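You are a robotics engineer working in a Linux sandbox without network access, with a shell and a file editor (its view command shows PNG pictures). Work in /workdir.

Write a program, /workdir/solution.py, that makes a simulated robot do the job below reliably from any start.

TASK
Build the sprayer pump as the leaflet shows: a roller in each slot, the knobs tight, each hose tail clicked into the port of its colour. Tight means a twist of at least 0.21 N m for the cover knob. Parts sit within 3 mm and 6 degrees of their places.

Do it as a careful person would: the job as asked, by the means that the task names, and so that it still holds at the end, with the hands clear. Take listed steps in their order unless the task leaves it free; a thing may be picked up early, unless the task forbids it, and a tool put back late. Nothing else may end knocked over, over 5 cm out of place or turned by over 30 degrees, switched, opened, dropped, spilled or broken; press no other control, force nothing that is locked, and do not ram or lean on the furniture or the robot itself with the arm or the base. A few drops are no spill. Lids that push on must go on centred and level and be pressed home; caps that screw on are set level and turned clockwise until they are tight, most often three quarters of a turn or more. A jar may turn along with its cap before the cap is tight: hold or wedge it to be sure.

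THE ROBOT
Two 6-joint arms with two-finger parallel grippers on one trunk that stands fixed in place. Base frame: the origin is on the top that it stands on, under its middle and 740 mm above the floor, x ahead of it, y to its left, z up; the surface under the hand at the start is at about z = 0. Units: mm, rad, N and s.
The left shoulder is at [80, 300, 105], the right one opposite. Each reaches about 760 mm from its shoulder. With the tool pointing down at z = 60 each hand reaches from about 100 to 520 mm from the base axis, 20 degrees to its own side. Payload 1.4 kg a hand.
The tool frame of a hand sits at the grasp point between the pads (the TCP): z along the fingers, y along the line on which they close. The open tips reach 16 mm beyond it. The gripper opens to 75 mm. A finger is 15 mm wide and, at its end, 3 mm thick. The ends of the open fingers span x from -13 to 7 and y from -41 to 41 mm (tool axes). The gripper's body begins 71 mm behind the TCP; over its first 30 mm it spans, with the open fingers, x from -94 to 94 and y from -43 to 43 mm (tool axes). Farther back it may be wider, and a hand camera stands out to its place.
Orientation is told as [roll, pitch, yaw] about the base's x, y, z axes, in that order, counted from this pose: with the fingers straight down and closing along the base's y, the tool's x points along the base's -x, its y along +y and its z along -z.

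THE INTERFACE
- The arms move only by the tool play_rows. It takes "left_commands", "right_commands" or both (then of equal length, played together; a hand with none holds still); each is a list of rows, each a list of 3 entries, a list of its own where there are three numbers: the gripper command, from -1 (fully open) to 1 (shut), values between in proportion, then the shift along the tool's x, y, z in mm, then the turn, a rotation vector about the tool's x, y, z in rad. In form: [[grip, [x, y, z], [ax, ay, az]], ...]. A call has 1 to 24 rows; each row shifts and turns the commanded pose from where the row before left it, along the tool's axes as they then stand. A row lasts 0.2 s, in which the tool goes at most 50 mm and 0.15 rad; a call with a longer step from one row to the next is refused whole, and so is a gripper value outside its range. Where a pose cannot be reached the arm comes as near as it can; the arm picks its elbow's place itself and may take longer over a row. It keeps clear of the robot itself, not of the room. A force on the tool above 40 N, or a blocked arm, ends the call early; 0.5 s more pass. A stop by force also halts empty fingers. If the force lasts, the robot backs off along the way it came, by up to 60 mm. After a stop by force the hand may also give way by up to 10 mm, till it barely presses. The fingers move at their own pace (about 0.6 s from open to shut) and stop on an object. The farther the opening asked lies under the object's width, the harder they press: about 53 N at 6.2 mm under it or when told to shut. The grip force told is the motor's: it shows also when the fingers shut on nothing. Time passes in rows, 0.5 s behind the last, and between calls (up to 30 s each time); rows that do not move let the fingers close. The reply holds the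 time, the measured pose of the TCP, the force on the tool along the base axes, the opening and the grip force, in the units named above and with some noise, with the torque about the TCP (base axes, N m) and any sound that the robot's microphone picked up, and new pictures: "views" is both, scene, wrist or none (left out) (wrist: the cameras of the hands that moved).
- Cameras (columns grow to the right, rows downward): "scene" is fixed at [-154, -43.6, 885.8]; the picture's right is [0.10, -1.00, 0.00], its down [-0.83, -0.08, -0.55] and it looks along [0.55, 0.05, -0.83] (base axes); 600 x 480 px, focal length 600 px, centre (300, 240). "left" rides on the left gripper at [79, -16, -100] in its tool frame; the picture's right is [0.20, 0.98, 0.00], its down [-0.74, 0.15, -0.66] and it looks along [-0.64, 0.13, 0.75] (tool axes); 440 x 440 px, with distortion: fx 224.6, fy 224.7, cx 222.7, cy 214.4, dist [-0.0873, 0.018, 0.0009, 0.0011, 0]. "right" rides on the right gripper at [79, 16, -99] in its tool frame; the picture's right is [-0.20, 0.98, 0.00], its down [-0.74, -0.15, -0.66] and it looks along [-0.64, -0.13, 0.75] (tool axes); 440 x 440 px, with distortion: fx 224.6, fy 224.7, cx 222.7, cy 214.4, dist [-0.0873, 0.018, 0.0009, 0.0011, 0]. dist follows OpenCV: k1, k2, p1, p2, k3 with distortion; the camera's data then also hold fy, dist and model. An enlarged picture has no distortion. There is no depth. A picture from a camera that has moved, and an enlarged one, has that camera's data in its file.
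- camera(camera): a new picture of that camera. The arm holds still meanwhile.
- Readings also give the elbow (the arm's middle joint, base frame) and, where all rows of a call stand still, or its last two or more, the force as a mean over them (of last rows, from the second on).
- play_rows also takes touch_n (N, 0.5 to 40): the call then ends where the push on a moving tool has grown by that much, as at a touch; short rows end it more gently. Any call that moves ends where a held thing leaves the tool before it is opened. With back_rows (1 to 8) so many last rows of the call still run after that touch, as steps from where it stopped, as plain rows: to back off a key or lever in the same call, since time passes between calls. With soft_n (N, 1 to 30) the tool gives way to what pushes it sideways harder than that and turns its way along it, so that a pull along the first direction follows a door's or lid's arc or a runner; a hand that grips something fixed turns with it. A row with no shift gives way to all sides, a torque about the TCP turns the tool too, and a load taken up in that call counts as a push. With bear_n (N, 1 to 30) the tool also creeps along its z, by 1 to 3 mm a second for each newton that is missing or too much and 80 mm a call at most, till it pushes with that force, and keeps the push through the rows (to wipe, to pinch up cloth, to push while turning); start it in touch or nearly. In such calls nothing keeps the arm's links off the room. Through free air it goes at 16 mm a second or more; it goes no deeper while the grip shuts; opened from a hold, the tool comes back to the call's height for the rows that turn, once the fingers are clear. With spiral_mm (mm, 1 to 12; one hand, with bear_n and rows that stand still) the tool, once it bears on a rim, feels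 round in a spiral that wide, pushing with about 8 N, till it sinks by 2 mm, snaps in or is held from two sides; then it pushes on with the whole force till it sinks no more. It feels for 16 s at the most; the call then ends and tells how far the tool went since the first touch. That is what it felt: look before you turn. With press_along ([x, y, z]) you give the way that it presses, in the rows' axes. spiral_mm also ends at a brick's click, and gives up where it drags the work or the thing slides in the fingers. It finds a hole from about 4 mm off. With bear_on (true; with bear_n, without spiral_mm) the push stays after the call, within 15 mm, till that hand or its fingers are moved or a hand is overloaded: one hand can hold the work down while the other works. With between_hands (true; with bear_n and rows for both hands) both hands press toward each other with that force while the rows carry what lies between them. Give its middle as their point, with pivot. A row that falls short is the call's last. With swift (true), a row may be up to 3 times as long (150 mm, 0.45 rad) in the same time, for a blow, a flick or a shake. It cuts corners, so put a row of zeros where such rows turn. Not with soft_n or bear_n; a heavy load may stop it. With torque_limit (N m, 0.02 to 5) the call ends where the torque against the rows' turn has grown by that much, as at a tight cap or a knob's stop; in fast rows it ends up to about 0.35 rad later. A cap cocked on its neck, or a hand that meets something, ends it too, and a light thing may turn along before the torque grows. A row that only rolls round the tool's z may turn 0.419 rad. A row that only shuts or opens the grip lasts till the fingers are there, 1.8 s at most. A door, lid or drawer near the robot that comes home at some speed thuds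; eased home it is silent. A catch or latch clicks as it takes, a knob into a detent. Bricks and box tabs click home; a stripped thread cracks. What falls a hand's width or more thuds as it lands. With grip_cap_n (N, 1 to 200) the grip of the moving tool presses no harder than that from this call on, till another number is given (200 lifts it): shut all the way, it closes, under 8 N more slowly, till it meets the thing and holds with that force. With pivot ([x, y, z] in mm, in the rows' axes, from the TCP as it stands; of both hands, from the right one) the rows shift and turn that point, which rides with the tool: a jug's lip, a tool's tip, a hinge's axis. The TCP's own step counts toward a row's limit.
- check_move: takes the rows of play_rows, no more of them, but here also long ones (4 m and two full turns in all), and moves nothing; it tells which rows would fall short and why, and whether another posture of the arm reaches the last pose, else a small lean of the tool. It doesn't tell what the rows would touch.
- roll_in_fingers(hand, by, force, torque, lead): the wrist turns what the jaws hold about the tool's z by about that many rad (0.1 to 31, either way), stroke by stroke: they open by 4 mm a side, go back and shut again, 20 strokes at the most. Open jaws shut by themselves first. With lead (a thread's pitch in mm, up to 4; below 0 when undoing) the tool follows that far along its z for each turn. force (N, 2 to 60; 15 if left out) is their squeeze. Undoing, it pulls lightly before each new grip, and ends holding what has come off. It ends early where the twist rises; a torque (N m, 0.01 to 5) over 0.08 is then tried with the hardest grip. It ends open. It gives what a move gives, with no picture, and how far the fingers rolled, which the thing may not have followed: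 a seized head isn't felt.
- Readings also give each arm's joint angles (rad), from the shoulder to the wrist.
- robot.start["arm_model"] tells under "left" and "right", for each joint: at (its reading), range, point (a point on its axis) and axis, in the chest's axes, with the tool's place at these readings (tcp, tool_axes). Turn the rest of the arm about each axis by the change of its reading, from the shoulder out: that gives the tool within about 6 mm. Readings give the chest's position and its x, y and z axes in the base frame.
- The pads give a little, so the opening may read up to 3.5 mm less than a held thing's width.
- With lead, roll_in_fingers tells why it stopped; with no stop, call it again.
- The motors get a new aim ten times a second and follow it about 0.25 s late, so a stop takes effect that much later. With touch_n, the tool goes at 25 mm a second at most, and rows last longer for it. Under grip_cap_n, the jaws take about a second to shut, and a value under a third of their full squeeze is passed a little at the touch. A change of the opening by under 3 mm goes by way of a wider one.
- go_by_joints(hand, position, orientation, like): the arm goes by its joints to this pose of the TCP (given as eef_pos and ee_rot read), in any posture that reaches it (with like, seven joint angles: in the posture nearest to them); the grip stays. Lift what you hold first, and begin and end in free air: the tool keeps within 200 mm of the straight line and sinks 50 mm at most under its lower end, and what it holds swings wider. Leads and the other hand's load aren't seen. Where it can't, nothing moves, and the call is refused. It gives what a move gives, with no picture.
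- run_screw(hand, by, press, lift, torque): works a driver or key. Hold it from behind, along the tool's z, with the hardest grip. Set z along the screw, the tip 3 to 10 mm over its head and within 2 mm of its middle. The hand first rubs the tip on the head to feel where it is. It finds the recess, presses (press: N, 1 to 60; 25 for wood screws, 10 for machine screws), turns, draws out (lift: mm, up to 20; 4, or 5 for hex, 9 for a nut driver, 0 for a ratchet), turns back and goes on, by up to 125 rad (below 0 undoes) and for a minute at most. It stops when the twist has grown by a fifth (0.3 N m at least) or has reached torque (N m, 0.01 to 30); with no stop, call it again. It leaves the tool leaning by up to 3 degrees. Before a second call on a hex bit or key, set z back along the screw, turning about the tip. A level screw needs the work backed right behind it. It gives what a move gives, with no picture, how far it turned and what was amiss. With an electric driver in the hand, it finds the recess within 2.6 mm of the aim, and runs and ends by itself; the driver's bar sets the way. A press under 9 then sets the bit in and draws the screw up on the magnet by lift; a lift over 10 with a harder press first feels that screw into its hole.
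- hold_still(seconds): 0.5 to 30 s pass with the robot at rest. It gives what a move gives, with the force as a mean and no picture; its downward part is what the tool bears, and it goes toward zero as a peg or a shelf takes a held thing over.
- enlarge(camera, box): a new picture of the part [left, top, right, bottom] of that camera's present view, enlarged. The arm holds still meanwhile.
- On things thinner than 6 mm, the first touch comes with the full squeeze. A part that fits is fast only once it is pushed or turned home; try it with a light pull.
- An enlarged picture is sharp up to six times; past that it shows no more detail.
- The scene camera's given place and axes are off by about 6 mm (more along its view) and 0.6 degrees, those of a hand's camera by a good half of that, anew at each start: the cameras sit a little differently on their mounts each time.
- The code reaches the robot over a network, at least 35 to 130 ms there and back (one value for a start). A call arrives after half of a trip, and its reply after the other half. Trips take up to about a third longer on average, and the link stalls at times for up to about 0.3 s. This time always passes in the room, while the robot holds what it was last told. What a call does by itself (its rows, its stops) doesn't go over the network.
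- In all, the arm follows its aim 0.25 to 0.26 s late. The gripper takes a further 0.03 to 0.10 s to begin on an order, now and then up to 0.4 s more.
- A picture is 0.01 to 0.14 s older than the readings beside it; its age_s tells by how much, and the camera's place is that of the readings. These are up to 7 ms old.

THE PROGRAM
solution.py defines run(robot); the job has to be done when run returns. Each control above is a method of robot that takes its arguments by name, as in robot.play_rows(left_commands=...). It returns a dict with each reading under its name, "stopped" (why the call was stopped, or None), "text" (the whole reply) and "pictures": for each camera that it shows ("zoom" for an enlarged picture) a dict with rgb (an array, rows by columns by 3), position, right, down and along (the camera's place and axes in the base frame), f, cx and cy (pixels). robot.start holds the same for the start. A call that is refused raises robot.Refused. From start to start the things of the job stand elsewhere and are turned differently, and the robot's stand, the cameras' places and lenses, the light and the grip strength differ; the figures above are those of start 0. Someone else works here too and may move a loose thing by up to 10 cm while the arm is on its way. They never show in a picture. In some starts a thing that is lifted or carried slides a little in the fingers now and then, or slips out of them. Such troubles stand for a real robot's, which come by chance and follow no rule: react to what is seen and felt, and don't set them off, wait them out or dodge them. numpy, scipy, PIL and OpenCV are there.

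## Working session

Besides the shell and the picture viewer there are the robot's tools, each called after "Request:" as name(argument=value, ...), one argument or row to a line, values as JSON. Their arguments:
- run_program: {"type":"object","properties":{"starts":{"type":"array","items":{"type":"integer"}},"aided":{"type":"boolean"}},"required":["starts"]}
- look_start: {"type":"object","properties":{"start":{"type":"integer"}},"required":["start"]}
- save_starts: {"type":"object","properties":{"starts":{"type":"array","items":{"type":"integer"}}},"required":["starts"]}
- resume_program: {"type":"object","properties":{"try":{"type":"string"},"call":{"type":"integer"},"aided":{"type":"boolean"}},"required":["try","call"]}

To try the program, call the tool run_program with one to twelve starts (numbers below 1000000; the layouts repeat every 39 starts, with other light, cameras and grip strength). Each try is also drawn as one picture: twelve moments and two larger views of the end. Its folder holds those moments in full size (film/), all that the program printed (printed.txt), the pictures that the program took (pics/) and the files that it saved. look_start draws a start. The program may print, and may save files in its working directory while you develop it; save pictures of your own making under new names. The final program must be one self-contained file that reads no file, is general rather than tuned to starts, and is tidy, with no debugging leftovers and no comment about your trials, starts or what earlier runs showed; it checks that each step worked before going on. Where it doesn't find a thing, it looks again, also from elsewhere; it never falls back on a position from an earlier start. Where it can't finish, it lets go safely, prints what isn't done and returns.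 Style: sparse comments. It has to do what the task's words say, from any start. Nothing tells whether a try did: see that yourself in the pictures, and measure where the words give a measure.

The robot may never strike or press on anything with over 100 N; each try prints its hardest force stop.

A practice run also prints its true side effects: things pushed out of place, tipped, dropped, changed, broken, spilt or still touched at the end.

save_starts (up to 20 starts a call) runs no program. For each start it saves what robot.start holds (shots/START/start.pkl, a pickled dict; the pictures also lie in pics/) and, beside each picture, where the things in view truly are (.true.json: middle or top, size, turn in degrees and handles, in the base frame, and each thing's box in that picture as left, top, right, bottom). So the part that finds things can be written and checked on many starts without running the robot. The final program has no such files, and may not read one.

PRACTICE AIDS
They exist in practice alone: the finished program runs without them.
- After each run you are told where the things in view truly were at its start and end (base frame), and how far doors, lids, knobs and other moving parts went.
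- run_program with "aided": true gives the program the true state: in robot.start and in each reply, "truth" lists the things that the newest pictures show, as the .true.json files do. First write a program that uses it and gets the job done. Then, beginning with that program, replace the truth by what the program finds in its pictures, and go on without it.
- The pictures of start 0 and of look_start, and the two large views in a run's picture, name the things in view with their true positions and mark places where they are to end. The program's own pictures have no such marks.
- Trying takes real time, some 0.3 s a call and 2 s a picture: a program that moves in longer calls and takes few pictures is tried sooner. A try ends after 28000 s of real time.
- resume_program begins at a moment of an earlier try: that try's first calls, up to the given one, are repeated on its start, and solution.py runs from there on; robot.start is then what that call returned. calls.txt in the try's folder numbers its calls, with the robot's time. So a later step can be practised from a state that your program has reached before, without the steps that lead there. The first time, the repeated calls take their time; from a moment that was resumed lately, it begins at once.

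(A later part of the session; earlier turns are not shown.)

Request:
run_program(
  starts=[2,5,1,3,12,13,14,15,16,17,18,19],
  aided=true,
)

```text
start 2: the program ran to its end; ended at 1365 s after 1000 calls; force stops 0; side effects: none; picture: runs/026_start2/film.png
truly, at the start (base frame, mm): rotor middle [537.0, 134.0, 60.0], turned -135.0 degrees; roller middle [527.0, 258.0, 30.0], turned -135.0 degrees; roller middle [491.0, 223.0, 30.0], turned -135.0 degrees; roller middle [456.0, 187.0, 30.0], turned -135.0 degrees; roller middle [490.0, 295.0, 30.0], turned -135.0 degrees; roller middle [455.0, 260.0, 30.0], turned -135.0 degrees; roller middle [419.0, 224.0, 30.0], turned -135.0 degrees; pump cover middle [261.0, -140.0, 39.0], turned -135.0 degrees; bearing middle [329.0, 166.0, 24.0], turned -135.0 degrees; cover knob middle [202.0, -4.0, 26.0], turned -135.0 degrees; cover knob middle [158.0, -47.0, 26.0], turned -135.0 degrees; cover knob middle [114.0, -91.0, 26.0], turned -135.0 degrees; green hose tail middle [279.0, 117.0, 43.0], turned -135.0 degrees; red hose tail middle [237.0, 74.0, 43.0], turned -135.0 degrees; lid middle [315.0, -428.0, 173.0], turned -135.0 degrees; spray can middle [315.0, -428.0, 89.0], turned -135.0 degrees
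truly, at the end (base frame, mm): rotor middle [361.0, 50.0, 70.0], turned -136.0 degrees; roller middle [384.0, 43.0, 50.0], turned -156.0 degrees; roller middle [343.0, 33.0, 50.0], turned 143.0 degrees; roller middle [377.0, 67.0, 50.0], turned -79.0 degrees; roller middle [355.0, 73.0, 50.0], turned -69.0 degrees; roller middle [338.0, 56.0, 50.0], turned 82.0 degrees; pump cover middle [371.0, 40.0, 79.0], turned -135.0 degrees; bearing middle [361.0, 50.0, 86.0], turned -150.0 degrees; cover knob middle [403.0, 7.0, 88.0], turned -75.0 degrees; cover knob middle [379.0, 100.0, 88.0], turned -27.0 degrees; cover knob middle [311.0, 33.0, 88.0], turned -38.0 degrees; green hose tail middle [426.0, 107.0, 69.0], turned -135.0 degrees; red hose tail middle [303.0, -14.0, 69.0], turned -134.0 degrees; lid middle [315.0, -428.0, 173.0], turned -135.0 degrees; spray can middle [315.0, -428.0, 89.0], turned -135.0 degrees; pump body middle [370.0, 41.0, 49.0], turned -135.0 degrees
The pump is built.

start 5: the program ran to its end; ended at 1395 s after 987 calls; force stops 0; side effects: none; picture: runs/026_start5/film.png
truly, at the start (base frame, mm): rotor middle [537.0, 134.0, 60.0], turned -135.0 degrees; roller middle [527.0, 258.0, 30.0], turned -135.0 degrees; roller middle [491.0, 223.0, 30.0], turned -135.0 degrees; roller middle [456.0, 187.0, 30.0], turned -135.0 degrees; roller middle [490.0, 295.0, 30.0], turned -135.0 degrees; roller middle [455.0, 260.0, 30.0], turned -135.0 degrees; roller middle [419.0, 224.0, 30.0], turned -135.0 degrees; pump cover middle [261.0, -140.0, 39.0], turned -135.0 degrees; bearing middle [329.0, 166.0, 24.0], turned -135.0 degrees; cover knob middle [202.0, -4.0, 26.0], turned -135.0 degrees; cover knob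 middle [158.0, -47.0, 26.0], turned -135.0 degrees; cover knob middle [114.0, -91.0, 26.0], turned -135.0 degrees; green hose tail middle [279.0, 117.0, 43.0], turned -135.0 degrees; lid middle [315.0, -428.0, 173.0], turned -135.0 degrees; spray can middle [315.0, -428.0, 89.0], turned -135.0 degrees; pump body middle [370.0, 40.0, 49.0], turned -135.0 degrees
truly, at the end (base frame, mm): rotor middle [361.0, 50.0, 70.0], turned -135.0 degrees; roller middle [385.0, 43.0, 50.0], turned -144.0 degrees; roller middle [367.0, 27.0, 50.0], turned -179.0 degrees; roller middle [344.0, 33.0, 50.0], turned 135.0 degrees; roller middle [377.0, 66.0, 50.0], turned -120.0 degrees; roller middle [355.0, 72.0, 50.0], turned -61.0 degrees; roller middle [338.0, 56.0, 50.0], turned 83.0 degrees; pump cover middle [370.0, 40.0, 79.0], turned -135.0 degrees; bearing middle [361.0, 50.0, 86.0], turned -142.0 degrees; cover knob middle [403.0, 7.0, 88.0], turned -72.0 degrees; cover knob middle [379.0, 99.0, 88.0], turned -26.0 degrees; cover knob middle [311.0, 32.0, 88.0], turned -34.0 degrees; green hose tail middle [425.0, 107.0, 69.0], turned -135.0 degrees; red hose tail middle [303.0, -14.0, 69.0], turned -135.0 degrees; lid middle [315.0, -428.0, 173.0], turned -135.0 degrees; spray can middle [315.0, -428.0, 89.0], turned -135.0 degrees
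The pump is built.

start 1: the program ran to its end; ended at 422 s after 328 calls; force stops 0; side effects: none; picture: runs/026_start1/film.png
truly, at the start (base frame, mm): rotor middle [537.0, 134.0, 60.0], turned -135.0 degrees; roller middle [527.0, 258.0, 30.0], turned -135.0 degrees; roller middle [491.0, 223.0, 30.0], turned -135.0 degrees; roller middle [456.0, 187.0, 30.0], turned -135.0 degrees; roller middle [490.0, 295.0, 30.0], turned -135.0 degrees; roller middle [455.0, 260.0, 30.0], turned -135.0 degrees; roller middle [419.0, 224.0, 30.0], turned -135.0 degrees; pump cover middle [261.0, -140.0, 39.0], turned -135.0 degrees; bearing middle [329.0, 166.0, 24.0], turned -135.0 degrees; cover knob middle [202.0, -4.0, 26.0], turned -135.0 degrees; cover knob middle [158.0, -47.0, 26.0], turned -135.0 degrees; cover knob middle [114.0, -91.0, 26.0], turned -135.0 degrees; green hose tail middle [279.0, 117.0, 43.0], turned -135.0 degrees; lid middle [315.0, -428.0, 173.0], turned -135.0 degrees; spray can middle [315.0, -428.0, 89.0], turned -135.0 degrees; ear defenders middle [159.0, -499.0, 41.0], turned -155.0 degrees
truly, at the end (base frame, mm): rotor middle [361.0, 50.0, 70.0], turned -136.0 degrees; roller middle [527.0, 258.0, 30.0], turned -135.0 degrees; roller middle [367.0, 27.0, 50.0], turned 164.0 degrees; roller middle [344.0, 34.0, 50.0], turned 126.0 degrees; roller middle [378.0, 67.0, 50.0], turned -113.0 degrees; roller middle [355.0, 73.0, 50.0], turned -108.0 degrees; roller middle [336.0, 57.0, 50.0], turned 67.0 degrees; pump cover middle [261.0, -140.0, 39.0], turned -135.0 degrees; bearing middle [329.0, 166.0, 24.0], turned -135.0 degrees; cover knob middle [202.0, -4.0, 26.0], turned -135.0 degrees; cover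 knob middle [158.0, -47.0, 26.0], turned -135.0 degrees; cover knob middle [114.0, -91.0, 26.0], turned -135.0 degrees; green hose tail middle [279.0, 117.0, 43.0], turned -135.0 degrees; lid middle [315.0, -428.0, 173.0], turned -135.0 degrees; spray can middle [315.0, -428.0, 89.0], turned -135.0 degrees; pump body middle [370.0, 40.0, 49.0], turned -135.0 degrees
roller 6: there is no way to hold it
roller 6: there is no way to hold it
roller 6: there is no way to hold it
roller 6: there is no way to hold it
roller 6: there is no way to hold it
roller 6: there is no way to hold it
Stopped: gave up on the roller 6
Not done: roller 6, cover, bearing, knob 1, knob 2, knob 3, green hose tail, red hose tail

start 3: the program ran to its end; ended at 1444 s after 1459 calls; force stops 0; side effects: none; picture: runs/026_start3/film.png
truly, at the start (base frame, mm): rotor middle [537.0, 134.0, 60.0], turned -135.0 degrees; roller middle [527.0, 258.0, 30.0], turned -135.0 degrees; roller middle [491.0, 223.0, 30.0], turned -135.0 degrees; roller middle [456.0, 187.0, 30.0], turned -135.0 degrees; roller middle [490.0, 295.0, 30.0], turned -135.0 degrees; roller middle [455.0, 260.0, 30.0], turned -135.0 degrees; roller middle [419.0, 224.0, 30.0], turned -135.0 degrees; pump cover middle [261.0, -140.0, 39.0], turned -135.0 degrees; bearing middle [329.0, 166.0, 24.0], turned -135.0 degrees; cover knob middle [202.0, -4.0, 26.0], turned -135.0 degrees; cover knob middle [158.0, -47.0, 26.0], turned -135.0 degrees; cover knob middle [114.0, -91.0, 26.0], turned -135.0 degrees; green hose tail middle [279.0, 117.0, 43.0], turned -135.0 degrees; red hose tail middle [237.0, 74.0, 43.0], turned -135.0 degrees; lid middle [315.0, -428.0, 173.0], turned -135.0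 degrees; spray can middle [315.0, -428.0, 89.0], turned -135.0 degrees
truly, at the end (base frame, mm): rotor middle [362.0, 49.0, 70.0], turned -134.0 degrees; roller middle [527.0, 258.0, 30.0], turned -135.0 degrees; roller middle [492.0, 223.0, 30.0], turned -135.0 degrees; roller middle [346.0, 32.0, 50.0], turned 20.0 degrees; roller middle [491.0, 295.0, 30.0], turned -128.0 degrees; roller middle [355.0, 72.0, 50.0], turned -102.0 degrees; roller middle [338.0, 55.0, 50.0], turned 82.0 degrees; pump cover middle [261.0, -140.0, 39.0], turned -135.0 degrees; bearing middle [329.0, 166.0, 24.0], turned -135.0 degrees; cover knob middle [202.0, -4.0, 26.0], turned -135.0 degrees; cover knob middle [158.0, -47.0, 26.0], turned -135.0 degrees; cover knob middle [114.0, -91.0, 26.0], turned -135.0 degrees; green hose tail middle [280.0, 117.0, 43.0], turned -135.0 degrees; red hose tail middle [237.0, 74.0, 43.0], turned -135.0 degrees; lid middle [315.0, -428.0, 173.0], turned -135.0 degrees; spray can middle [315.0, -428.0, 89.0], turned -135.0 degrees
roller 3: it is not in its place
roller 3: it would not go in
roller 3: it would not go in
roller 3: it would not go in
roller 3: it would not go in
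roller 3: it would not go in
Stopped: gave up on the roller 3
Not done: roller 3, roller 4, roller 5, roller 6, cover, bearing, knob 1, knob 2, knob 3, green hose tail, red hose tail

start 12: the program ran to its end; ended at 1309 s after 964 calls; force stops 0; side effects: none; picture: runs/026_start12/film.png
truly, at the start (base frame, mm): rotor middle [537.0, 134.0, 60.0], turned -135.0 degrees; roller middle [527.0, 258.0, 30.0], turned -135.0 degrees; roller middle [491.0, 223.0, 30.0], turned -135.0 degrees; roller middle [456.0, 187.0, 30.0], turned -135.0 degrees; roller middle [490.0, 295.0, 30.0], turned -135.0 degrees; roller middle [455.0, 260.0, 30.0], turned -135.0 degrees; roller middle [419.0, 224.0, 30.0], turned -135.0 degrees; pump cover middle [261.0, -140.0, 39.0], turned -135.0 degrees; bearing middle [329.0, 166.0, 24.0], turned -135.0 degrees; cover knob middle [202.0, -4.0, 26.0], turned -135.0 degrees; cover knob middle [158.0, -47.0, 26.0], turned -135.0 degrees; cover knob middle [114.0, -91.0, 26.0], turned -135.0 degrees; green hose tail middle [279.0, 117.0, 43.0], turned -135.0 degrees; red hose tail middle [237.0, 74.0, 43.0], turned -135.0 degrees; lid middle [315.0, -428.0, 173.0], turned -135.0 degrees; spray can middle [315.0, -428.0, 89.0], turned -135.0 degrees
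truly, at the end (base frame, mm): rotor middle [361.0, 50.0, 70.0], turned -135.0 degrees; roller middle [383.0, 44.0, 50.0], turned -156.0 degrees; roller middle [344.0, 34.0, 50.0], turned 139.0 degrees; roller middle [377.0, 67.0, 50.0], turned -118.0 degrees; roller middle [354.0, 73.0, 50.0], turned -61.0 degrees; roller middle [338.0, 57.0, 50.0], turned 80.0 degrees; pump cover middle [371.0, 40.0, 79.0], turned -135.0 degrees; bearing middle [361.0, 50.0, 86.0], turned -148.0 degrees; cover knob middle [403.0, 7.0, 88.0], turned -71.0 degrees; cover knob middle [379.0, 100.0, 88.0], turned -26.0 degrees; cover knob middle [311.0, 32.0, 88.0], turned -33.0 degrees; green hose tail middle [425.0, 107.0, 69.0], turned -134.0 degrees; red hose tail middle [303.0, -14.0, 69.0], turned -134.0 degrees; lid middle [315.0, -428.0, 173.0], turned -135.0 degrees; spray can middle [315.0, -428.0, 89.0], turned -135.0 degrees; pump body middle [370.0, 41.0, 49.0], turned -135.0 degrees
The pump is built.

start 13: the program ran to its end; ended at 169 s after 115 calls; force stops 0; side effects: none; picture: runs/026_start13/film.png
truly, at the start (base frame, mm): rotor middle [537.0, 134.0, 60.0], turned -135.0 degrees; roller middle [527.0, 258.0, 30.0], turned -135.0 degrees; roller middle [491.0, 223.0, 30.0], turned -135.0 degrees; roller middle [456.0, 187.0, 30.0], turned -135.0 degrees; roller middle [490.0, 295.0, 30.0], turned -135.0 degrees; roller middle [455.0, 260.0, 30.0], turned -135.0 degrees; roller middle [419.0, 224.0, 30.0], turned -135.0 degrees; pump cover middle [261.0, -140.0, 39.0], turned -135.0 degrees; bearing middle [329.0, 166.0, 24.0], turned -135.0 degrees; cover knob middle [202.0, -4.0, 26.0], turned -135.0 degrees; cover knob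 middle [158.0, -47.0, 26.0], turned -135.0 degrees; cover knob middle [114.0, -91.0, 26.0], turned -135.0 degrees; green hose tail middle [279.0, 117.0, 43.0], turned -135.0 degrees; red hose tail middle [237.0, 74.0, 43.0], turned -135.0 degrees; lid middle [315.0, -428.0, 173.0], turned -135.0 degrees; spray can middle [315.0, -428.0, 89.0], turned -135.0 degrees
truly, at the end (base frame, mm): rotor middle [361.0, 50.0, 70.0], turned -135.0 degrees; roller middle [527.0, 258.0, 30.0], turned -135.0 degrees; roller middle [491.0, 223.0, 30.0], turned -135.0 degrees; roller middle [456.0, 187.0, 30.0], turned -135.0 degrees; roller middle [490.0, 295.0, 30.0], turned -135.0 degrees; roller middle [455.0, 260.0, 30.0], turned -135.0 degrees; roller middle [419.0, 224.0, 30.0], turned -135.0 degrees; pump cover middle [261.0, -140.0, 39.0], turned -135.0 degrees; bearing middle [329.0, 166.0, 24.0], turned -135.0 degrees; cover knob middle [202.0, -4.0, 26.0], turned -135.0 degrees; cover knob middle [158.0, -47.0, 26.0], turned -135.0 degrees; cover knob middle [114.0, -91.0, 26.0], turned -135.0 degrees; green hose tail middle [279.0, 117.0, 43.0], turned -135.0 degrees; red hose tail middle [237.0, 74.0, 43.0], turned -135.0 degrees; lid middle [315.0, -428.0, 173.0], turned -135.0 degrees; spray can middle [315.0, -428.0, 89.0], turned -135.0 degrees
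roller 1: there is no way to hold it
roller 1: there is no way to hold it
roller 1: there is no way to hold it
roller 1: there is no way to hold it
roller 1: there is no way to hold it
roller 1: there is no way to hold it
Stopped: gave up on the roller 1
Not done: roller 1, roller 2, roller 3, roller 4, roller 5, roller 6, cover, bearing, knob 1, knob 2, knob 3, green hose tail, red hose tail

start 14: the program ran to its end; ended at 1328 s after 1006 calls; force stops 0; side effects: none; picture: runs/026_start14/film.png
truly, at the start (base frame, mm): rotor middle [537.0, 134.0, 60.0], turned -135.0 degrees; roller middle [527.0, 258.0, 30.0], turned -135.0 degrees; roller middle [491.0, 223.0, 30.0], turned -135.0 degrees; roller middle [456.0, 187.0, 30.0], turned -135.0 degrees; roller middle [490.0, 295.0, 30.0], turned -135.0 degrees; roller middle [455.0, 260.0, 30.0], turned -135.0 degrees; roller middle [419.0, 224.0, 30.0], turned -135.0 degrees; pump cover middle [261.0, -140.0, 39.0], turned -135.0 degrees; bearing middle [329.0, 166.0, 24.0], turned -135.0 degrees; cover knob middle [202.0, -4.0, 26.0], turned -135.0 degrees; cover knob middle [158.0, -47.0, 26.0], turned -135.0 degrees; cover knob middle [114.0, -91.0, 26.0], turned -135.0 degrees; green hose tail middle [279.0, 117.0, 43.0], turned -135.0 degrees; red hose tail middle [237.0, 74.0, 43.0], turned -135.0 degrees; lid middle [315.0, -428.0, 173.0], turned -135.0 degrees; spray can middle [315.0, -428.0, 89.0], turned -135.0 degrees
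truly, at the end (base frame, mm): rotor middle [360.0, 51.0, 70.0], turned -135.0 degrees; roller middle [383.0, 44.0, 50.0], turned -141.0 degrees; roller middle [343.0, 33.0, 50.0], turned 137.0 degrees; roller middle [377.0, 67.0, 50.0], turned -110.0 degrees; roller middle [354.0, 74.0, 50.0], turned -56.0 degrees; roller middle [337.0, 57.0, 50.0], turned 77.0 degrees; pump cover middle [370.0, 41.0, 79.0], turned -135.0 degrees; bearing middle [360.0, 50.0, 86.0], turned -150.0 degrees; cover knob middle [403.0, 8.0, 88.0], turned -71.0 degrees; cover knob middle [378.0, 100.0, 88.0], turned -25.0 degrees; cover knob middle [311.0, 33.0, 88.0], turned -34.0 degrees; green hose tail middle [425.0, 107.0, 69.0], turned -134.0 degrees; red hose tail middle [303.0, -14.0, 69.0], turned -135.0 degrees; lid middle [315.0, -428.0, 173.0], turned -135.0 degrees; spray can middle [315.0, -428.0, 89.0], turned -135.0 degrees; ear defenders middle [159.0, -499.0, 41.0], turned -155.0 degrees
The pump is built.

start 15: the program ran to its end; ended at 1307 s after 1016 calls; force stops 0; side effects: none; picture: runs/026_start15/film.png
truly, at the start (base frame, mm): rotor middle [537.0, 134.0, 60.0], turned -135.0 degrees; roller middle [527.0, 258.0, 30.0], turned -135.0 degrees; roller middle [491.0, 223.0, 30.0], turned -135.0 degrees; roller middle [456.0, 187.0, 30.0], turned -135.0 degrees; roller middle [490.0, 295.0, 30.0], turned -135.0 degrees; roller middle [455.0, 260.0, 30.0], turned -135.0 degrees; roller middle [419.0, 224.0, 30.0], turned -135.0 degrees; pump cover middle [261.0, -140.0, 39.0], turned -135.0 degrees; bearing middle [329.0, 166.0, 24.0], turned -135.0 degrees; cover knob middle [202.0, -4.0, 26.0], turned -135.0 degrees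; cover knob middle [158.0, -47.0, 26.0], turned -135.0 degrees; cover knob middle [114.0, -91.0, 26.0], turned -135.0 degrees; green hose tail middle [279.0, 117.0, 43.0], turned -135.0 degrees; red hose tail middle [237.0, 74.0, 43.0], turned -135.0 degrees; lid middle [315.0, -428.0, 173.0], turned -135.0 degrees; spray can middle [315.0, -428.0, 89.0], turned -135.0 degrees
truly, at the end (base frame, mm): rotor middle [361.0, 50.0, 70.0], turned -135.0 degrees; roller middle [385.0, 43.0, 50.0], turned -141.0 degrees; roller middle [344.0, 33.0, 50.0], turned 136.0 degrees; roller middle [377.0, 66.0, 50.0], turned -123.0 degrees; roller middle [355.0, 72.0, 50.0], turned -60.0 degrees; roller middle [338.0, 55.0, 50.0], turned 82.0 degrees; pump cover middle [371.0, 40.0, 79.0], turned -135.0 degrees; bearing middle [361.0, 50.0, 86.0], turned -145.0 degrees; cover knob middle [403.0, 7.0, 88.0], turned -69.0 degrees; cover knob middle [379.0, 99.0, 88.0], turned -27.0 degrees; cover knob middle [132.0, -48.0, 29.0], turned 30.0 degrees; green hose tail middle [279.0, 117.0, 43.0], turned -135.0 degrees; red hose tail middle [237.0, 74.0, 43.0], turned -135.0 degrees; lid middle [315.0, -428.0, 173.0], turned -135.0 degrees; spray can middle [315.0, -428.0, 89.0], turned -135.0 degrees; ear defenders middle [159.0, -499.0, 41.0], turned -155.0 degrees
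knob 3: the fingers missed it
knob 3: the fingers missed it
knob 3: it was not found
knob 3: it was not found
knob 3: it was not found
knob 3: it was not found
Stopped: gave up on the knob 3
Not done: knob 3, green hose tail, red hose tail

start 16: the program ran to its end; ended at 1429 s after 1031 calls; force stops 0; side effects: none; picture: runs/026_start16/film.png
truly, at the start (base frame, mm): rotor middle [537.0, 134.0, 60.0], turned -135.0 degrees; roller middle [527.0, 258.0, 30.0], turned -135.0 degrees; roller middle [491.0, 223.0, 30.0], turned -135.0 degrees; roller middle [456.0, 187.0, 30.0], turned -135.0 degrees; roller middle [490.0, 295.0, 30.0], turned -135.0 degrees; roller middle [455.0, 260.0, 30.0], turned -135.0 degrees; roller middle [419.0, 224.0, 30.0], turned -135.0 degrees; pump cover middle [261.0, -140.0, 39.0], turned -135.0 degrees; bearing middle [329.0, 166.0, 24.0], turned -135.0 degrees; cover knob middle [202.0, -4.0, 26.0], turned -135.0 degrees; cover knob middle [158.0, -47.0, 26.0], turned -135.0 degrees; cover knob middle [114.0, -91.0, 26.0], turned -135.0 degrees; green hose tail middle [279.0, 117.0, 43.0], turned -135.0 degrees; red hose tail middle [237.0, 74.0, 43.0], turned -135.0 degrees; lid middle [315.0, -428.0, 173.0], turned -135.0 degrees; spray can middle [315.0, -428.0, 89.0], turned -135.0 degrees
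truly, at the end (base frame, mm): rotor middle [360.0, 51.0, 70.0], turned -136.0 degrees; roller middle [383.0, 44.0, 50.0], turned -142.0 degrees; roller middle [366.0, 28.0, 50.0], turned 165.0 degrees; roller middle [343.0, 35.0, 50.0], turned 32.0 degrees; roller middle [378.0, 68.0, 50.0], turned -112.0 degrees; roller middle [354.0, 74.0, 50.0], turned -95.0 degrees; roller middle [337.0, 57.0, 50.0], turned 88.0 degrees; pump cover middle [370.0, 41.0, 79.0], turned -136.0 degrees; bearing middle [360.0, 51.0, 86.0], turned -150.0 degrees; cover knob middle [311.0, 33.0, 88.0], turned -37.0 degrees; red hose tail middle [303.0, -14.0, 69.0], turned -135.0 degrees; lid middle [315.0, -428.0, 173.0], turned -135.0 degrees; spray can middle [315.0, -428.0, 89.0], turned -135.0 degrees; ear defenders middle [159.0, -499.0, 41.0], turned -155.0 degrees; pump body middle [370.0, 41.0, 49.0], turned -135.0 degrees; sprayer pump board middle [357.0, 53.0, 15.0], turned -135.0 degrees
roller 5: it has slid in the fingers
The pump is built.

start 17: the program ran to its end; ended at 1474 s after 1083 calls; force stops 0; side effects: none; picture: runs/026_start17/film.png
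truly, at the start (base frame, mm): rotor middle [537.0, 134.0, 60.0], turned -135.0 degrees; roller middle [527.0, 258.0, 30.0], turned -135.0 degrees; roller middle [491.0, 223.0, 30.0], turned -135.0 degrees; roller middle [456.0, 187.0, 30.0], turned -135.0 degrees; roller middle [490.0, 295.0, 30.0], turned -135.0 degrees; roller middle [455.0, 260.0, 30.0], turned -135.0 degrees; roller middle [419.0, 224.0, 30.0], turned -135.0 degrees; pump cover middle [261.0, -140.0, 39.0], turned -135.0 degrees; bearing middle [329.0, 166.0, 24.0], turned -135.0 degrees; cover knob middle [202.0, -4.0, 26.0], turned -135.0 degrees; cover knob middle [158.0, -47.0, 26.0], turned -135.0 degrees; cover knob middle [114.0, -91.0, 26.0], turned -135.0 degrees; green hose tail middle [279.0, 117.0, 43.0], turned -135.0 degrees; red hose tail middle [237.0, 74.0, 43.0], turned -135.0 degrees; lid middle [315.0, -428.0, 173.0], turned -135.0 degrees; spray can middle [315.0, -428.0, 89.0], turned -135.0 degrees
truly, at the end (base frame, mm): rotor middle [361.0, 50.0, 70.0], turned -136.0 degrees; roller middle [383.0, 44.0, 50.0], turned -136.0 degrees; roller middle [366.0, 28.0, 50.0], turned -178.0 degrees; roller middle [343.0, 34.0, 50.0], turned 144.0 degrees; roller middle [377.0, 67.0, 50.0], turned -118.0 degrees; roller middle [354.0, 74.0, 50.0], turned -68.0 degrees; roller middle [337.0, 58.0, 50.0], turned 83.0 degrees; pump cover middle [370.0, 41.0, 79.0], turned -135.0 degrees; bearing middle [360.0, 50.0, 86.0], turned -150.0 degrees; cover knob middle [403.0, 8.0, 88.0], turned -72.0 degrees; cover knob middle [311.0, 33.0, 88.0], turned -47.0 degrees; cover knob middle [378.0, 100.0, 88.0], turned -20.0 degrees; green hose tail middle [425.0, 107.0, 69.0],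 turned -134.0 degrees; red hose tail middle [303.0, -14.0, 69.0], turned -135.0 degrees; lid middle [315.0, -428.0, 173.0], turned -135.0 degrees; spray can middle [315.0, -428.0, 89.0], turned -135.0 degrees
knob 2: it is no longer where it was
knob 2: it has slid in the fingers
The pump is built.

start 18: the program ran to its end; ended at 1362 s after 962 calls; force stops 0; side effects: none; picture: runs/026_start18/film.png
truly, at the start (base frame, mm): rotor middle [537.0, 134.0, 60.0], turned -135.0 degrees; roller middle [527.0, 258.0, 30.0], turned -135.0 degrees; roller middle [491.0, 223.0, 30.0], turned -135.0 degrees; roller middle [456.0, 187.0, 30.0], turned -135.0 degrees; roller middle [490.0, 295.0, 30.0], turned -135.0 degrees; roller middle [455.0, 260.0, 30.0], turned -135.0 degrees; roller middle [419.0, 224.0, 30.0], turned -135.0 degrees; pump cover middle [261.0, -140.0, 39.0], turned -135.0 degrees; bearing middle [329.0, 166.0, 24.0], turned -135.0 degrees; cover knob middle [202.0, -4.0, 26.0], turned -135.0 degrees; cover knob middle [158.0, -47.0, 26.0], turned -135.0 degrees; cover knob middle [114.0, -91.0, 26.0], turned -135.0 degrees; green hose tail middle [279.0, 117.0, 43.0], turned -135.0 degrees; lid middle [315.0, -428.0, 173.0], turned -135.0 degrees; spray can middle [315.0, -428.0, 89.0], turned -135.0 degrees; ear defenders middle [159.0, -499.0, 41.0], turned -155.0 degrees
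truly, at the end (base frame, mm): rotor middle [360.0, 50.0, 70.0], turned -136.0 degrees; roller middle [383.0, 44.0, 50.0], turned -149.0 degrees; roller middle [343.0, 34.0, 50.0], turned 140.0 degrees; roller middle [377.0, 67.0, 50.0], turned -137.0 degrees; roller middle [355.0, 74.0, 50.0], turned -64.0 degrees; roller middle [337.0, 57.0, 50.0], turned 71.0 degrees; pump cover middle [370.0, 41.0, 79.0], turned -135.0 degrees; bearing middle [360.0, 50.0, 86.0], turned -148.0 degrees; cover knob middle [403.0, 8.0, 88.0], turned -66.0 degrees; cover knob middle [378.0, 100.0, 88.0], turned -28.0 degrees; cover knob middle [311.0, 33.0, 88.0], turned -37.0 degrees; green hose tail middle [425.0, 108.0, 69.0], turned -134.0 degrees; red hose tail middle [303.0, -14.0, 69.0], turned -134.0 degrees; lid middle [315.0, -428.0, 173.0], turned -135.0 degrees; spray can middle [315.0, -428.0, 89.0], turned -135.0 degrees; pump body middle [370.0, 41.0, 49.0], turned -135.0 degrees
The pump is built.

start 19: the program ran to its end; ended at 1323 s after 950 calls; force stops 0; side effects: none; picture: runs/026_start19/film.png
truly, at the start (base frame, mm): rotor middle [537.0, 134.0, 60.0], turned -135.0 degrees; roller middle [527.0, 258.0, 30.0], turned -135.0 degrees; roller middle [491.0, 223.0, 30.0], turned -135.0 degrees; roller middle [456.0, 187.0, 30.0], turned -135.0 degrees; roller middle [490.0, 295.0, 30.0], turned -135.0 degrees; roller middle [455.0, 260.0, 30.0], turned -135.0 degrees; roller middle [419.0, 224.0, 30.0], turned -135.0 degrees; pump cover middle [261.0, -140.0, 39.0], turned -135.0 degrees; bearing middle [329.0, 166.0, 24.0], turned -135.0 degrees; cover knob middle [202.0, -4.0, 26.0], turned -135.0 degrees; cover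 knob middle [158.0, -47.0, 26.0], turned -135.0 degrees; cover knob middle [114.0, -91.0, 26.0], turned -135.0 degrees; green hose tail middle [279.0, 117.0, 43.0], turned -135.0 degrees; red hose tail middle [237.0, 74.0, 43.0], turned -135.0 degrees; lid middle [315.0, -428.0, 173.0], turned -135.0 degrees; spray can middle [315.0, -428.0, 89.0], turned -135.0 degrees
truly, at the end (base frame, mm): rotor middle [361.0, 50.0, 70.0], turned -136.0 degrees; roller middle [385.0, 43.0, 50.0], turned -72.0 degrees; roller middle [345.0, 33.0, 50.0], turned 138.0 degrees; roller middle [378.0, 66.0, 50.0], turned -128.0 degrees; roller middle [354.0, 75.0, 50.0], turned -62.0 degrees; roller middle [338.0, 57.0, 50.0], turned 76.0 degrees; pump cover middle [370.0, 40.0, 79.0], turned -135.0 degrees; bearing middle [361.0, 50.0, 86.0], turned -147.0 degrees; cover knob middle [403.0, 8.0, 88.0], turned -66.0 degrees; cover knob middle [379.0, 100.0, 88.0], turned -27.0 degrees; cover knob middle [311.0, 33.0, 88.0], turned -37.0 degrees; green hose tail middle [426.0, 107.0, 69.0], turned -134.0 degrees; red hose tail middle [303.0, -14.0, 69.0], turned -134.0 degrees; lid middle [315.0, -428.0, 173.0], turned -135.0 degrees; spray can middle [315.0, -428.0, 89.0], turned -135.0 degrees; pump body middle [370.0, 41.0, 49.0], turned -135.0 degrees
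The pump is built.
```

```bash
cd /workdir; for s in 1 13 3; do echo == $s; grep "PLAN\|SEAT\|FAIL" runs/026_start$s/dbg.txt | head -24 | cut -c1-190; grep "  cal " runs/026_start$s/dbg.txt | tail -1; done
```

```text
== 1
PLAN rotor (-187.00 61.36 106.00 yaw 59.5 lean 0.00 0.00) -> (0.00 -5.00 116.50 yaw 60.0 lean 0.00 0.00) tilt 0.48 swing -0.35 0.01 room 18.6 cpu 4.9
  SEATV rotor v34 merit 0.89 off [-0.92 -0.25 -0.  ]
  SEAT rotor True
  SEATT rotor est seat (0.21 -3.84 117.24 yaw 60.0 lean -0.12 -0.19) true [-0.7 -5.4 70. ] -1.0 0 [24.0, 116.0]
PLAN roller (-166.62 -86.75 45.00 yaw -1.0 lean 0.00 0.00) -> (11.85 -25.52 65.60 yaw -150.0 lean 0.00 0.00) tilt 0.00 swing 0.04 -2.06 room -8.6 cpu 2.6
  SEATV roller v43 merit 1.00 off [ 1.39 -1.58 -0.01]
  SEAT roller True
  SEATT roller est seat (10.99 -25.88 65.64 yaw -149.9 lean 0.36 -0.02) true [ 12.  -28.1  50. ] 202.0 0 [34.0, 65.0]
PLAN roller (-217.20 -86.53 45.00 yaw 2.5 lean 0.00 0.00) -> (-12.23 -25.51 65.60 yaw 30.0 lean 0.00 0.00) tilt 0.00 swing 0.65 1.67 room -8.6 cpu 2.9
  SEATV roller v52 merit 0.98 off [-0.15 -0.57 -0.  ]
  SEAT roller True
  SEATT roller est seat (-12.79 -25.14 65.77 yaw 30.0 lean -0.08 -0.06) true [-12.7 -26.   50. ] 27.0 0 [34.0, 65.0]
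PLAN roller (-166.47 -34.77 45.00 yaw -6.1 lean 0.00 0.00) -> (23.52 -5.29 65.60 yaw -105.0 lean 0.00 0.00) tilt 0.12 swing 0.02 -1.24 room -9.3 cpu 2.2
  SEATV roller v61 merit 0.98 off [ 0.9   0.19 -0.  ]
  SEAT roller True
  SEATT roller est seat (22.92 -5.79 65.53 yaw -104.8 lean 0.16 0.14) true [22.6 -6.2 50. ] 261.0 0 [34.0, 65.0]
PLAN roller (-267.74 -86.43 45.00 yaw 0.1 lean 0.00 0.00) -> (-24.03 -4.92 65.60 yaw 22.5 lean 0.00 0.00) tilt 0.12 swing 0.00 0.99 room -9.3 cpu 2.7
  SEATV roller v71 merit 1.00 off [ 0.65  0.75 -0.  ]
  SEAT roller True
  SEATT roller est seat (-23.97 -5.03 65.74 yaw 22.6 lean -0.02 0.05) true [-24.7  -5.4  50. ] 22.0 0 [34.0, 65.0]
PLAN roller (-217.45 -34.07 45.00 yaw 2.0 lean 0.00 0.00) -> (11.78 15.28 65.60 yaw -60.0 lean 0.00 0.00) tilt 0.18 swing 0.06 -0.48 room -9.6 cpu 2.8
  SEATV roller v81 merit 1.00 off [-0.22  0.39 -0.  ]
  SEAT roller True
  SEATT roller est seat (12.57 15.17 65.68 yaw -60.0 lean -0.02 0.01) true [11.3 15.1 50. ] 299.0 0 [34.0, 65.0]
  cal 12 rms [0.37 0.2  0.14 0.12 0.07 0.07] off [ 0.33  1.12 -0.52 -3.52 -0.73 -5.8 ] back [0.14 0.04 0.01 0.02 0.12 0.04] flange [1.08 0.16 0.03 | -0.09 -0.03 0.04] pump in base (376.04 46.63 -5.79 yaw -135.7 lean 0.69 -0.18)
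== 13
PLAN rotor (-186.90 59.83 106.00 yaw -0.4 lean 0.00 0.00) -> (0.00 -5.00 116.50 yaw 0.0 lean 0.00 0.00) tilt 0.48 swing -0.09 0.26 room 18.6 cpu 4.6
  SEATV rotor v34 merit 0.86 off [ 0.67 -2.64 -0.01]
  SEAT rotor True
  SEATT rotor est seat (-1.04 -3.68 117.61 yaw 0.2 lean -0.01 -0.15) true [-0.7 -5.4 70. ] 0.0 0 [24.0, 116.0]
FAIL fetch Failure('there is no way to hold it')
FAIL fetch Failure('there is no way to hold it')
FAIL fetch Failure('there is no way to hold it')
FAIL fetch Failure('there is no way to hold it')
FAIL fetch Failure('there is no way to hold it')
FAIL fetch Failure('there is no way to hold it')
  cal 12 rms [0.45 0.3  0.32 0.09 0.1  0.08] off [ 2.18  1.05 -1.01 -5.47  0.17  1.45] back [0.13 0.05 0.03 0.04 0.07 0.09] flange [0.85 0.43 0.11 | -0.08 -0.15 -0.05] pump in base (379.06 33.06 -2.76 yaw -137.4 lean 0.81 0.13)
== 3
PLAN rotor (-186.22 61.21 106.00 yaw 59.6 lean 0.00 0.00) -> (0.00 -5.00 116.50 yaw 60.0 lean 0.00 0.00) tilt 0.48 swing -0.34 0.02 room 18.6 cpu 4.7
  SEATV rotor v34 merit 0.88 off [0.33 0.58 0.  ]
  SEAT rotor True
  SEATT rotor est seat (0.70 -4.58 117.38 yaw 60.0 lean -0.18 -0.22) true [ 0.7 -5.4 70. ] 0.0 0 [24.0, 116.0]
PLAN roller (-166.51 -86.37 45.00 yaw -0.0 lean 0.00 0.00) -> (11.85 -25.52 65.60 yaw -142.5 lean 0.00 0.00) tilt 0.00 swing -0.07 -2.05 room -8.6 cpu 2.6
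  SEATV roller v43 merit 0.98 off [ 0.5  -0.65  0.  ]
  SEAT roller True
  SEATT roller est seat (12.40 -25.99 65.64 yaw -142.4 lean 0.12 0.14) true [ 12.7 -26.   50. ] 217.0 0 [34.0, 65.0]
PLAN roller (-216.81 -86.26 45.00 yaw -3.1 lean 0.00 0.00) -> (-11.06 -25.19 65.60 yaw 30.0 lean 0.00 0.00) tilt 0.00 swing 0.56 1.68 room -8.6 cpu 2.6
  SEATV roller v52 merit 1.00 off [-0.15 -0.56  0.  ]
  SEAT roller True
  SEATT roller est seat (-12.08 -25.82 65.60 yaw 30.0 lean -0.04 0.09) true [-11.3 -26.   50. ] 33.0 0 [34.0, 65.0]
PLAN roller (-166.34 -34.21 45.00 yaw -1.1 lean 0.00 0.00) -> (24.16 -5.05 65.60 yaw 157.5 lean 0.00 0.00) tilt 0.00 swing 1.03 -2.02 room -8.6 cpu 2.7
  SEATV roller v62 merit 1.00 off [ 5.03  0.76 -0.  ]
  SEATV roller v63 merit 1.00 off [ 6.08  0.84 -0.  ]
  SEATV roller v64 merit 1.00 off [ 5.12  0.78 -0.  ]
  SEAT roller False
  SEATT roller est seat (24.29 -5.64 65.80 yaw 157.6 lean 0.03 0.06) true [29.  -5.4 50. ] 159.0 0 [34.0, 65.0]
PLAN roller (-267.63 -85.73 45.00 yaw -2.7 lean 0.00 0.00) -> (24.21 -5.11 65.60 yaw 120.0 lean 0.00 0.00) tilt 0.00 swing 1.53 -1.89 room -8.6 cpu 2.7
FAIL insert Failure('it would not go in')
PLAN roller (-269.44 -86.24 45.00 yaw -1.8 lean 0.00 0.00) -> (24.01 -5.08 65.60 yaw -60.0 lean 0.00 0.00) tilt 0.00 swing -1.60 -1.89 room -8.6 cpu 2.7
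FAIL insert Failure('it would not go in')
PLAN roller (-268.73 -85.58 45.00 yaw 1.3 lean 0.00 0.00) -> (23.81 -4.52 65.60 yaw 112.5 lean 0.00 0.00) tilt 0.00 swing 1.60 -2.02 room -8.6 cpu 2.7
FAIL insert Failure('it would not go in')
  cal 12 rms [0.41 0.16 0.24 0.1  0.07 0.07] off [ 0.94  1.07 -0.35 -3.41  1.11 -2.66] back [0.11 0.02 0.   0.02 0.08 0.05] flange [0.45 0.03 -0.42 | -0.07 0.11 0.02] pump in base (376.72 44.28 -3.47 yaw -135.2 lean 1.03 0.31)
```

```bash
cd /workdir && awk '/STEP knob 3/{f=1} f' runs/026_start15/dbg.txt | grep -v "   T " | cut -c1-185 | head -70
```

```text
STEP knob 3 call 783 t 1001 20:46:59
PLAN knob (274.32 -79.04 38.00 yaw 0.6 lean 0.00 0.00) -> (47.63 -27.50 100.30 yaw 127.5 lean 0.00 0.00) tilt 0.06 angle 3.14 cpu 0.4
 785 1010.5 n39 tip  274.6 -64.1  80.1 lag   0.4  14.9   2.1 |  -0.0   0.5   3.5 F  -0.1   0.8   2.1 Tz 0.08 s0 1.0 w 52.6 0.0  
  fit v160 knob (273.42 -80.12 38.48 yaw 0.2 lean -0.09 -0.70) d [-0.03 -0.20 0.48 | 0.70 -0.10 -0.43] share 0.87 n 87
  fit v160 knob (273.42 -80.12 38.49 yaw 0.1 lean -0.06 -0.69) d [-0.01 -0.20 0.49 | 0.69 -0.03 5.29] share 0.87 n 87
  LOC knob share 0.87 n 87
 787 1011.9 n3  tip  272.0 -66.2  43.1 lag  -1.1  14.0  -3.3 |  -0.6   1.1   3.5 F   5.9   8.1   1.3 Tz 0.08 s0 1.0 w 52.6 0.1  
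 788 1012.6 n1  tip  274.2 -73.2  49.5 lag   0.7   6.8   3.0 |   0.4  -0.3   1.2 F   5.4   6.1   1.1 Tz 0.09 s0 1.0 w 52.6 0.0  
 789 1013.4 n1  tip  278.2 -74.2  49.4 lag   4.6   5.7   2.9 |   0.8  -0.5   0.4 F   3.0   4.0   0.0 Tz 0.05 s0 1.0 w 52.6 0.0  
 790 1014.1 n1  tip  279.3 -73.5  51.5 lag   5.7   6.3   4.9 |   1.1  -0.7   0.4 F   1.7   3.0  -2.6 Tz 0.08 s0 1.0 w 52.6 0.0  
 791 1014.9 n1  tip  278.4 -72.8  52.1 lag   4.8   7.0   5.6 |   1.1  -0.8   0.4 F   5.3   7.0  -0.3 Tz 0.04 s0 0.6 w 52.6 0.0  
 792 1015.6 n1  tip  278.7 -73.4  52.5 lag   5.1   6.4   6.0 |   1.2  -0.8   0.3 F   6.2   8.3   1.9 Tz 0.07 s0 0.6 w 52.6 0.0  
 793 1016.4 n1  tip  278.7 -73.5  52.6 lag   5.1   6.3   6.1 |   1.2  -0.8   0.3 F   6.2   7.9   1.5 Tz 0.07 s0 0.6 w 52.6 0.1  
 794 1017.1 n1  tip  278.5 -73.3  52.6 lag   4.9   6.5   6.1 |   1.2  -0.8   0.4 F   5.7   7.7   0.5 Tz 0.07 s0 0.6 w 52.6 0.1  
 795 1017.9 n1  tip  278.6 -73.5  52.7 lag   5.0   6.3   6.2 |   1.2  -0.8   0.3 F   6.4   8.1   1.6 Tz 0.03 s0 1.0 w 52.6 0.0  
 796 1018.6 n1  tip  278.6 -73.5  52.7 lag   5.0   6.3   6.2 |   1.2  -0.8   0.3 F   5.8   8.1   1.2 Tz 0.06 s0 1.0 w 52.6 0.0  
  fit v161 knob (273.83 -80.11 38.72 yaw -0.1 lean -0.52 -0.35) d [0.01 0.01 0.23 | 0.35 -0.52 -0.25] share 0.88 n 82
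  fit v161 knob (273.83 -80.11 38.72 yaw -0.1 lean -0.56 -0.34) d [0.01 0.01 0.24 | 0.37 -0.54 5.52] share 0.87 n 81
  LOC knob share 0.88 n 82
 798 1019.7 n2  tip  277.5 -75.6  36.8 lag   3.5   4.2   7.0 |   0.9  -0.6   0.6 F   4.1   5.4   1.4 Tz 0.05 s0 1.0 w 52.6 0.1  
 799 1020.5 n1  tip  279.3 -72.5  36.4 lag   5.1   7.2   6.7 |   1.4  -1.0   0.2 F  -2.9  -4.3  -1.5 Tz 0.05 s0 1.0 w 52.6 0.0  
 800 1021.2 n1  tip  279.4 -72.3  36.5 lag   5.3   7.4   6.7 |   1.4  -1.1   0.0 F  -4.3  -4.6  -1.1 Tz 0.07 s0 1.0 w 52.6 0.1  
 801 1022.0 n1  tip  280.1 -72.4  36.6 lag   5.9   7.3   6.8 |   1.6  -1.1   0.0 F   2.3   4.6   2.1 Tz 0.07 s0 1.0 w 52.6 0.2  
 802 1022.8 n1  tip  280.1 -72.5  36.6 lag   6.0   7.2   6.8 |   1.6  -1.1   0.0 F   2.3   4.0   1.5 Tz 0.00 s0 1.0 w 52.6 0.1  
 803 1023.5 n1  tip  279.9 -72.1  36.5 lag   5.8   7.5   6.7 |   1.6  -1.1   0.0 F  -1.0  -2.8  -2.2 Tz 0.06 s0 1.0 w 52.6 0.1  
 804 1024.2 n1  tip  279.7 -72.4  36.5 lag   5.6   7.3   6.7 |   1.6  -1.0  -0.0 F   2.7   4.5   1.6 Tz 0.06 s0 0.2 w 52.6 0.0  
 805 1025.0 n1  tip  280.0 -72.3  36.4 lag   5.8   7.3   6.6 |   1.6  -1.1  -0.1 F  -0.5   0.1  -0.5 Tz 0.03 s0 1.0 w 52.6 0.0  
 806 1025.8 n1  tip  280.0 -72.7  36.3 lag   5.9   7.0   6.5 |   1.6  -1.1  -0.1 F   4.7   5.8   1.5 Tz 0.03 s0 1.0 w 52.6 0.0  
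 807 1026.5 n1  tip  280.1 -72.8  36.3 lag   6.0   6.9   6.5 |   1.6  -1.1  -0.2 F   4.3   6.7   2.1 Tz 0.08 s0 0.2 w 52.6 0.0  
  fit v162 knob (274.12 -80.28 38.58 yaw -0.1 lean -0.40 -0.44) d [-0.10 0.23 -0.13 | 0.45 -0.40 0.04] share 0.94 n 84
  fit v162 knob (274.13 -80.28 38.58 yaw -0.1 lean -0.43 -0.45) d [-0.08 0.23 -0.14 | 0.43 -0.45 -5.72] share 0.94 n 84
  LOC knob share 0.94 n 84
 809 1027.4 n1  tip  280.4 -71.9  37.0 lag   6.0   7.9   7.4 |   1.8  -1.2  -0.1 F  -2.2  -3.3  -2.3 Tz 0.05 s0 0.2 w 52.6 0.1  
 810 1028.2 n1  tip  280.3 -71.7  37.1 lag   5.8   8.1   7.5 |   1.8  -1.2  -0.1 F  -2.4  -3.4  -3.0 Tz 0.06 s0 0.2 w 52.6 0.1  
 811 1028.9 n1  tip  280.7 -71.9  37.2 lag   6.2   7.8   7.6 |   1.8  -1.2  -0.2 F  -2.1  -2.4  -2.4 Tz 0.08 s0 0.2 w 52.6 0.2  
 812 1029.7 n1  tip  280.4 -71.9  37.3 lag   6.0   7.9   7.7 |   1.8  -1.2  -0.1 F   0.3   0.1  -0.0 Tz 0.04 s0 1.0 w 52.6 0.1  
 813 1030.4 n1  tip  280.6 -72.0  37.4 lag   6.2   7.8   7.8 |   1.8  -1.2  -0.2 F  -2.6  -2.6  -1.4 Tz 0.04 s0 1.0 w 52.6 0.0  
 814 1031.2 n1  tip  280.7 -71.9  37.5 lag   6.2   7.9   7.9 |   1.8  -1.2  -0.2 F  -2.1  -1.8  -2.3 Tz 0.04 s0 1.0 w 52.6 0.0  
 815 1031.9 n1  tip  280.8 -72.0  37.5 lag   6.3   7.8   7.9 |   1.8  -1.3  -0.2 F  -3.1  -1.5  -1.5 Tz 0.03 s0 1.0 w 52.6 0.1  
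 816 1032.7 n1  tip  280.9 -71.9  37.6 lag   6.4   7.9   8.0 |   1.8  -1.3  -0.2 F  -1.7  -2.1  -1.5 Tz 0.02 s0 1.0 w 52.6 0.1  
 817 1033.4 n1  tip  280.9 -71.9  37.6 lag   6.4   7.9   8.0 |   1.8  -1.3  -0.2 F  -1.5  -0.8  -0.8 Tz -0.01 s0 1.0 w 52.6 0.1  
 818 1034.2 n1  tip  280.9 -71.8  37.6 lag   6.5   8.0   8.0 |   1.8  -1.3  -0.2 F  -1.1  -1.4  -1.5 Tz 0.04 s0 1.0 w 52.6 0.1  
 819 1035.7 n3  tip  282.1 -70.6  38.4 lag   7.5   9.1   8.8 |   1.9  -1.5  -0.1 F  -5.0  -7.4  -1.5 Tz 0.02 s0 0.2 w 0.0 38.9  
FAIL pick Failure('the fingers missed it')
FAIL fit_knob Failure('the fingers missed it')
RECOVER
 821 1038.0 n3  tip  281.7 -70.4  38.9 lag   7.1   9.3   9.3 |   2.0  -1.5  -0.1 F  -1.0  -0.7  -0.4 Tz -0.02 s0 0.2 w 12.2 0.0  
 822 1040.0 n7  tip  290.1 -60.1  87.6 lag   7.9   9.7   8.5 |   2.4  -1.8  -0.3 F  -5.7  -7.6  -3.3 Tz 0.02 s0 -1.0 w 12.2 0.1  
 824 1046.1 n25 tip  -110.8 -144.8 183.4 lag   5.7  -2.1  -0.9 |  -0.2  -0.4   2.0 F  -1.6   3.4   2.7 Tz -0.04 s0 -1.0 w 12.2 0.0  
 826 1049.0 n9  tip    9.9 -99.3 184.8 lag   1.7   3.8   0.4 |   0.1  -0.1   2.5 F   0.3  -5.7  -5.7 Tz -0.04 s0 1.0 w 12.2 0.0  
 828 1051.7 n8  tip  127.1 -108.4 183.5 lag   3.2   8.6  -0.8 |  -0.1  -0.0   2.8 F  -0.0  -3.1  -1.1 Tz 0.00 s0 1.0 w 12.2 0.1  
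  fit v165 knob (272.18 -78.10 37.21 yaw 60.2 lean -0.00 0.12) d [0.49 0.84 -0.79 | -0.07 0.10 2.93] share 0.83 n 73
  fit v165 knob (272.12 -78.18 37.34 yaw 0.4 lean 0.01 0.06) d [-0.51 0.78 -0.66 | -0.06 0.01 0.45] share 0.88 n 77
SURVEY [('green hose tail', [10.0, -109.0]), ('red hose tail', [70.0, -109.0]), ('knob', [272.0, -78.0])] missing []
PLAN knob (272.12 -78.18 38.00 yaw 0.4 lean 0.00 0.00) -> (47.63 -27.50 100.30 yaw 127.5 lean 0.00 0.00) tilt 0.06 angle 3.14 cpu 0.5
 830 1056.3 n12 tip  272.2 -61.9  79.0 lag   0.2  16.3   1.0 |  -0.2   0.4   3.3 F   1.6   2.4   2.2 Tz 0.04 s0 1.0 w 52.8 0.0  
  fit v166 knob (271.77 -78.96 38.96 yaw 0.3 lean -0.01 -0.73) d [-0.35 -0.77 0.96 | 0.73 -0.02 -0.19] share 0.85 n 85
  fit v166 knob (271.77 -78.96 38.95 yaw 0.3 lean -0.06 -0.76) d [-0.27 -0.80 0.95 | 0.76 -0.03 5.53] share 0.85 n 85
  LOC knob share 0.85 n 85
 832 1057.6 n3  tip  269.7 -65.6  44.7 lag  -1.8  13.6  -2.2 |  -0.9   1.0   3.5 F   7.3   7.8   0.9 Tz 0.08 s0 1.0 w 52.8 0.1  
 833 1058.4 n1  tip  272.5 -71.8  49.4 lag   0.7   7.0   2.4 |   0.7  -0.1   1.2 F   4.8   7.2   1.7 Tz 0.06 s0 1.0 w 52.8 0.0  
 834 1059.1 n1  tip  277.3 -71.7  51.7 lag   5.4   6.9   4.7 |   1.3  -0.5   0.2 F   3.7   5.5  -1.1 Tz 0.05 s0 1.0 w 52.8 0.1  
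 835 1059.9 n1  tip  277.8 -70.5  52.9 lag   5.9   8.0   5.9 |   1.5  -0.7   0.2 F   1.3   1.0  -2.8 Tz 0.06 s0 1.0 w 52.8 0.1  
 836 1060.7 n1  tip  278.1 -71.8  53.0 lag   6.1   6.7   6.0 |   1.4  -0.8   0.0 F   6.9   7.6   1.3 Tz 0.09 s0 -0.6 w 52.8 0.0  
 837 1061.4 n1  tip  278.1 -71.8  53.0 lag   6.1   6.7   6.0 |   1.4  -0.8   0.0 F   5.7   7.9   1.1 Tz 0.04 s0 -0.6 w 52.8 0.0  
 838 1062.2 n1  tip  277.9 -71.7  53.0 lag   5.9   6.8   6.0 |   1.4  -0.8   0.1 F   5.3   7.0   0.4 Tz 0.01 s0 -0.6 w 52.8 0.0  
 839 1062.9 n1  tip  277.9 -71.7  53.1 lag   5.9   6.8   6.1 |   1.4  -0.8   0.1 F   3.5   5.5  -0.6 Tz -0.01 s0 -0.6 w 52.8 0.0  
 840 1063.7 n1  tip  277.9 -71.7  53.1 lag   5.9   6.8   6.1 |   1.4  -0.8   0.1 F   4.6   6.2  -0.8 Tz 0.01 s0 -0.6 w 52.8 0.0  
 841 1064.4 n1  tip  277.6 -71.9  52.9 lag   5.6   6.7   5.9 |   1.4  -0.7   0.1 F   5.0   7.6   1.4 Tz 0.00 s0 -0.6 w 52.8 0.0  
  fit v167 knob (273.32 -80.40 38.52 yaw 0.0 lean -0.29 -0.35) d [-0.07 0.18 -0.44 | 0.34 -0.29 -0.24] share 0.88 n 81
```

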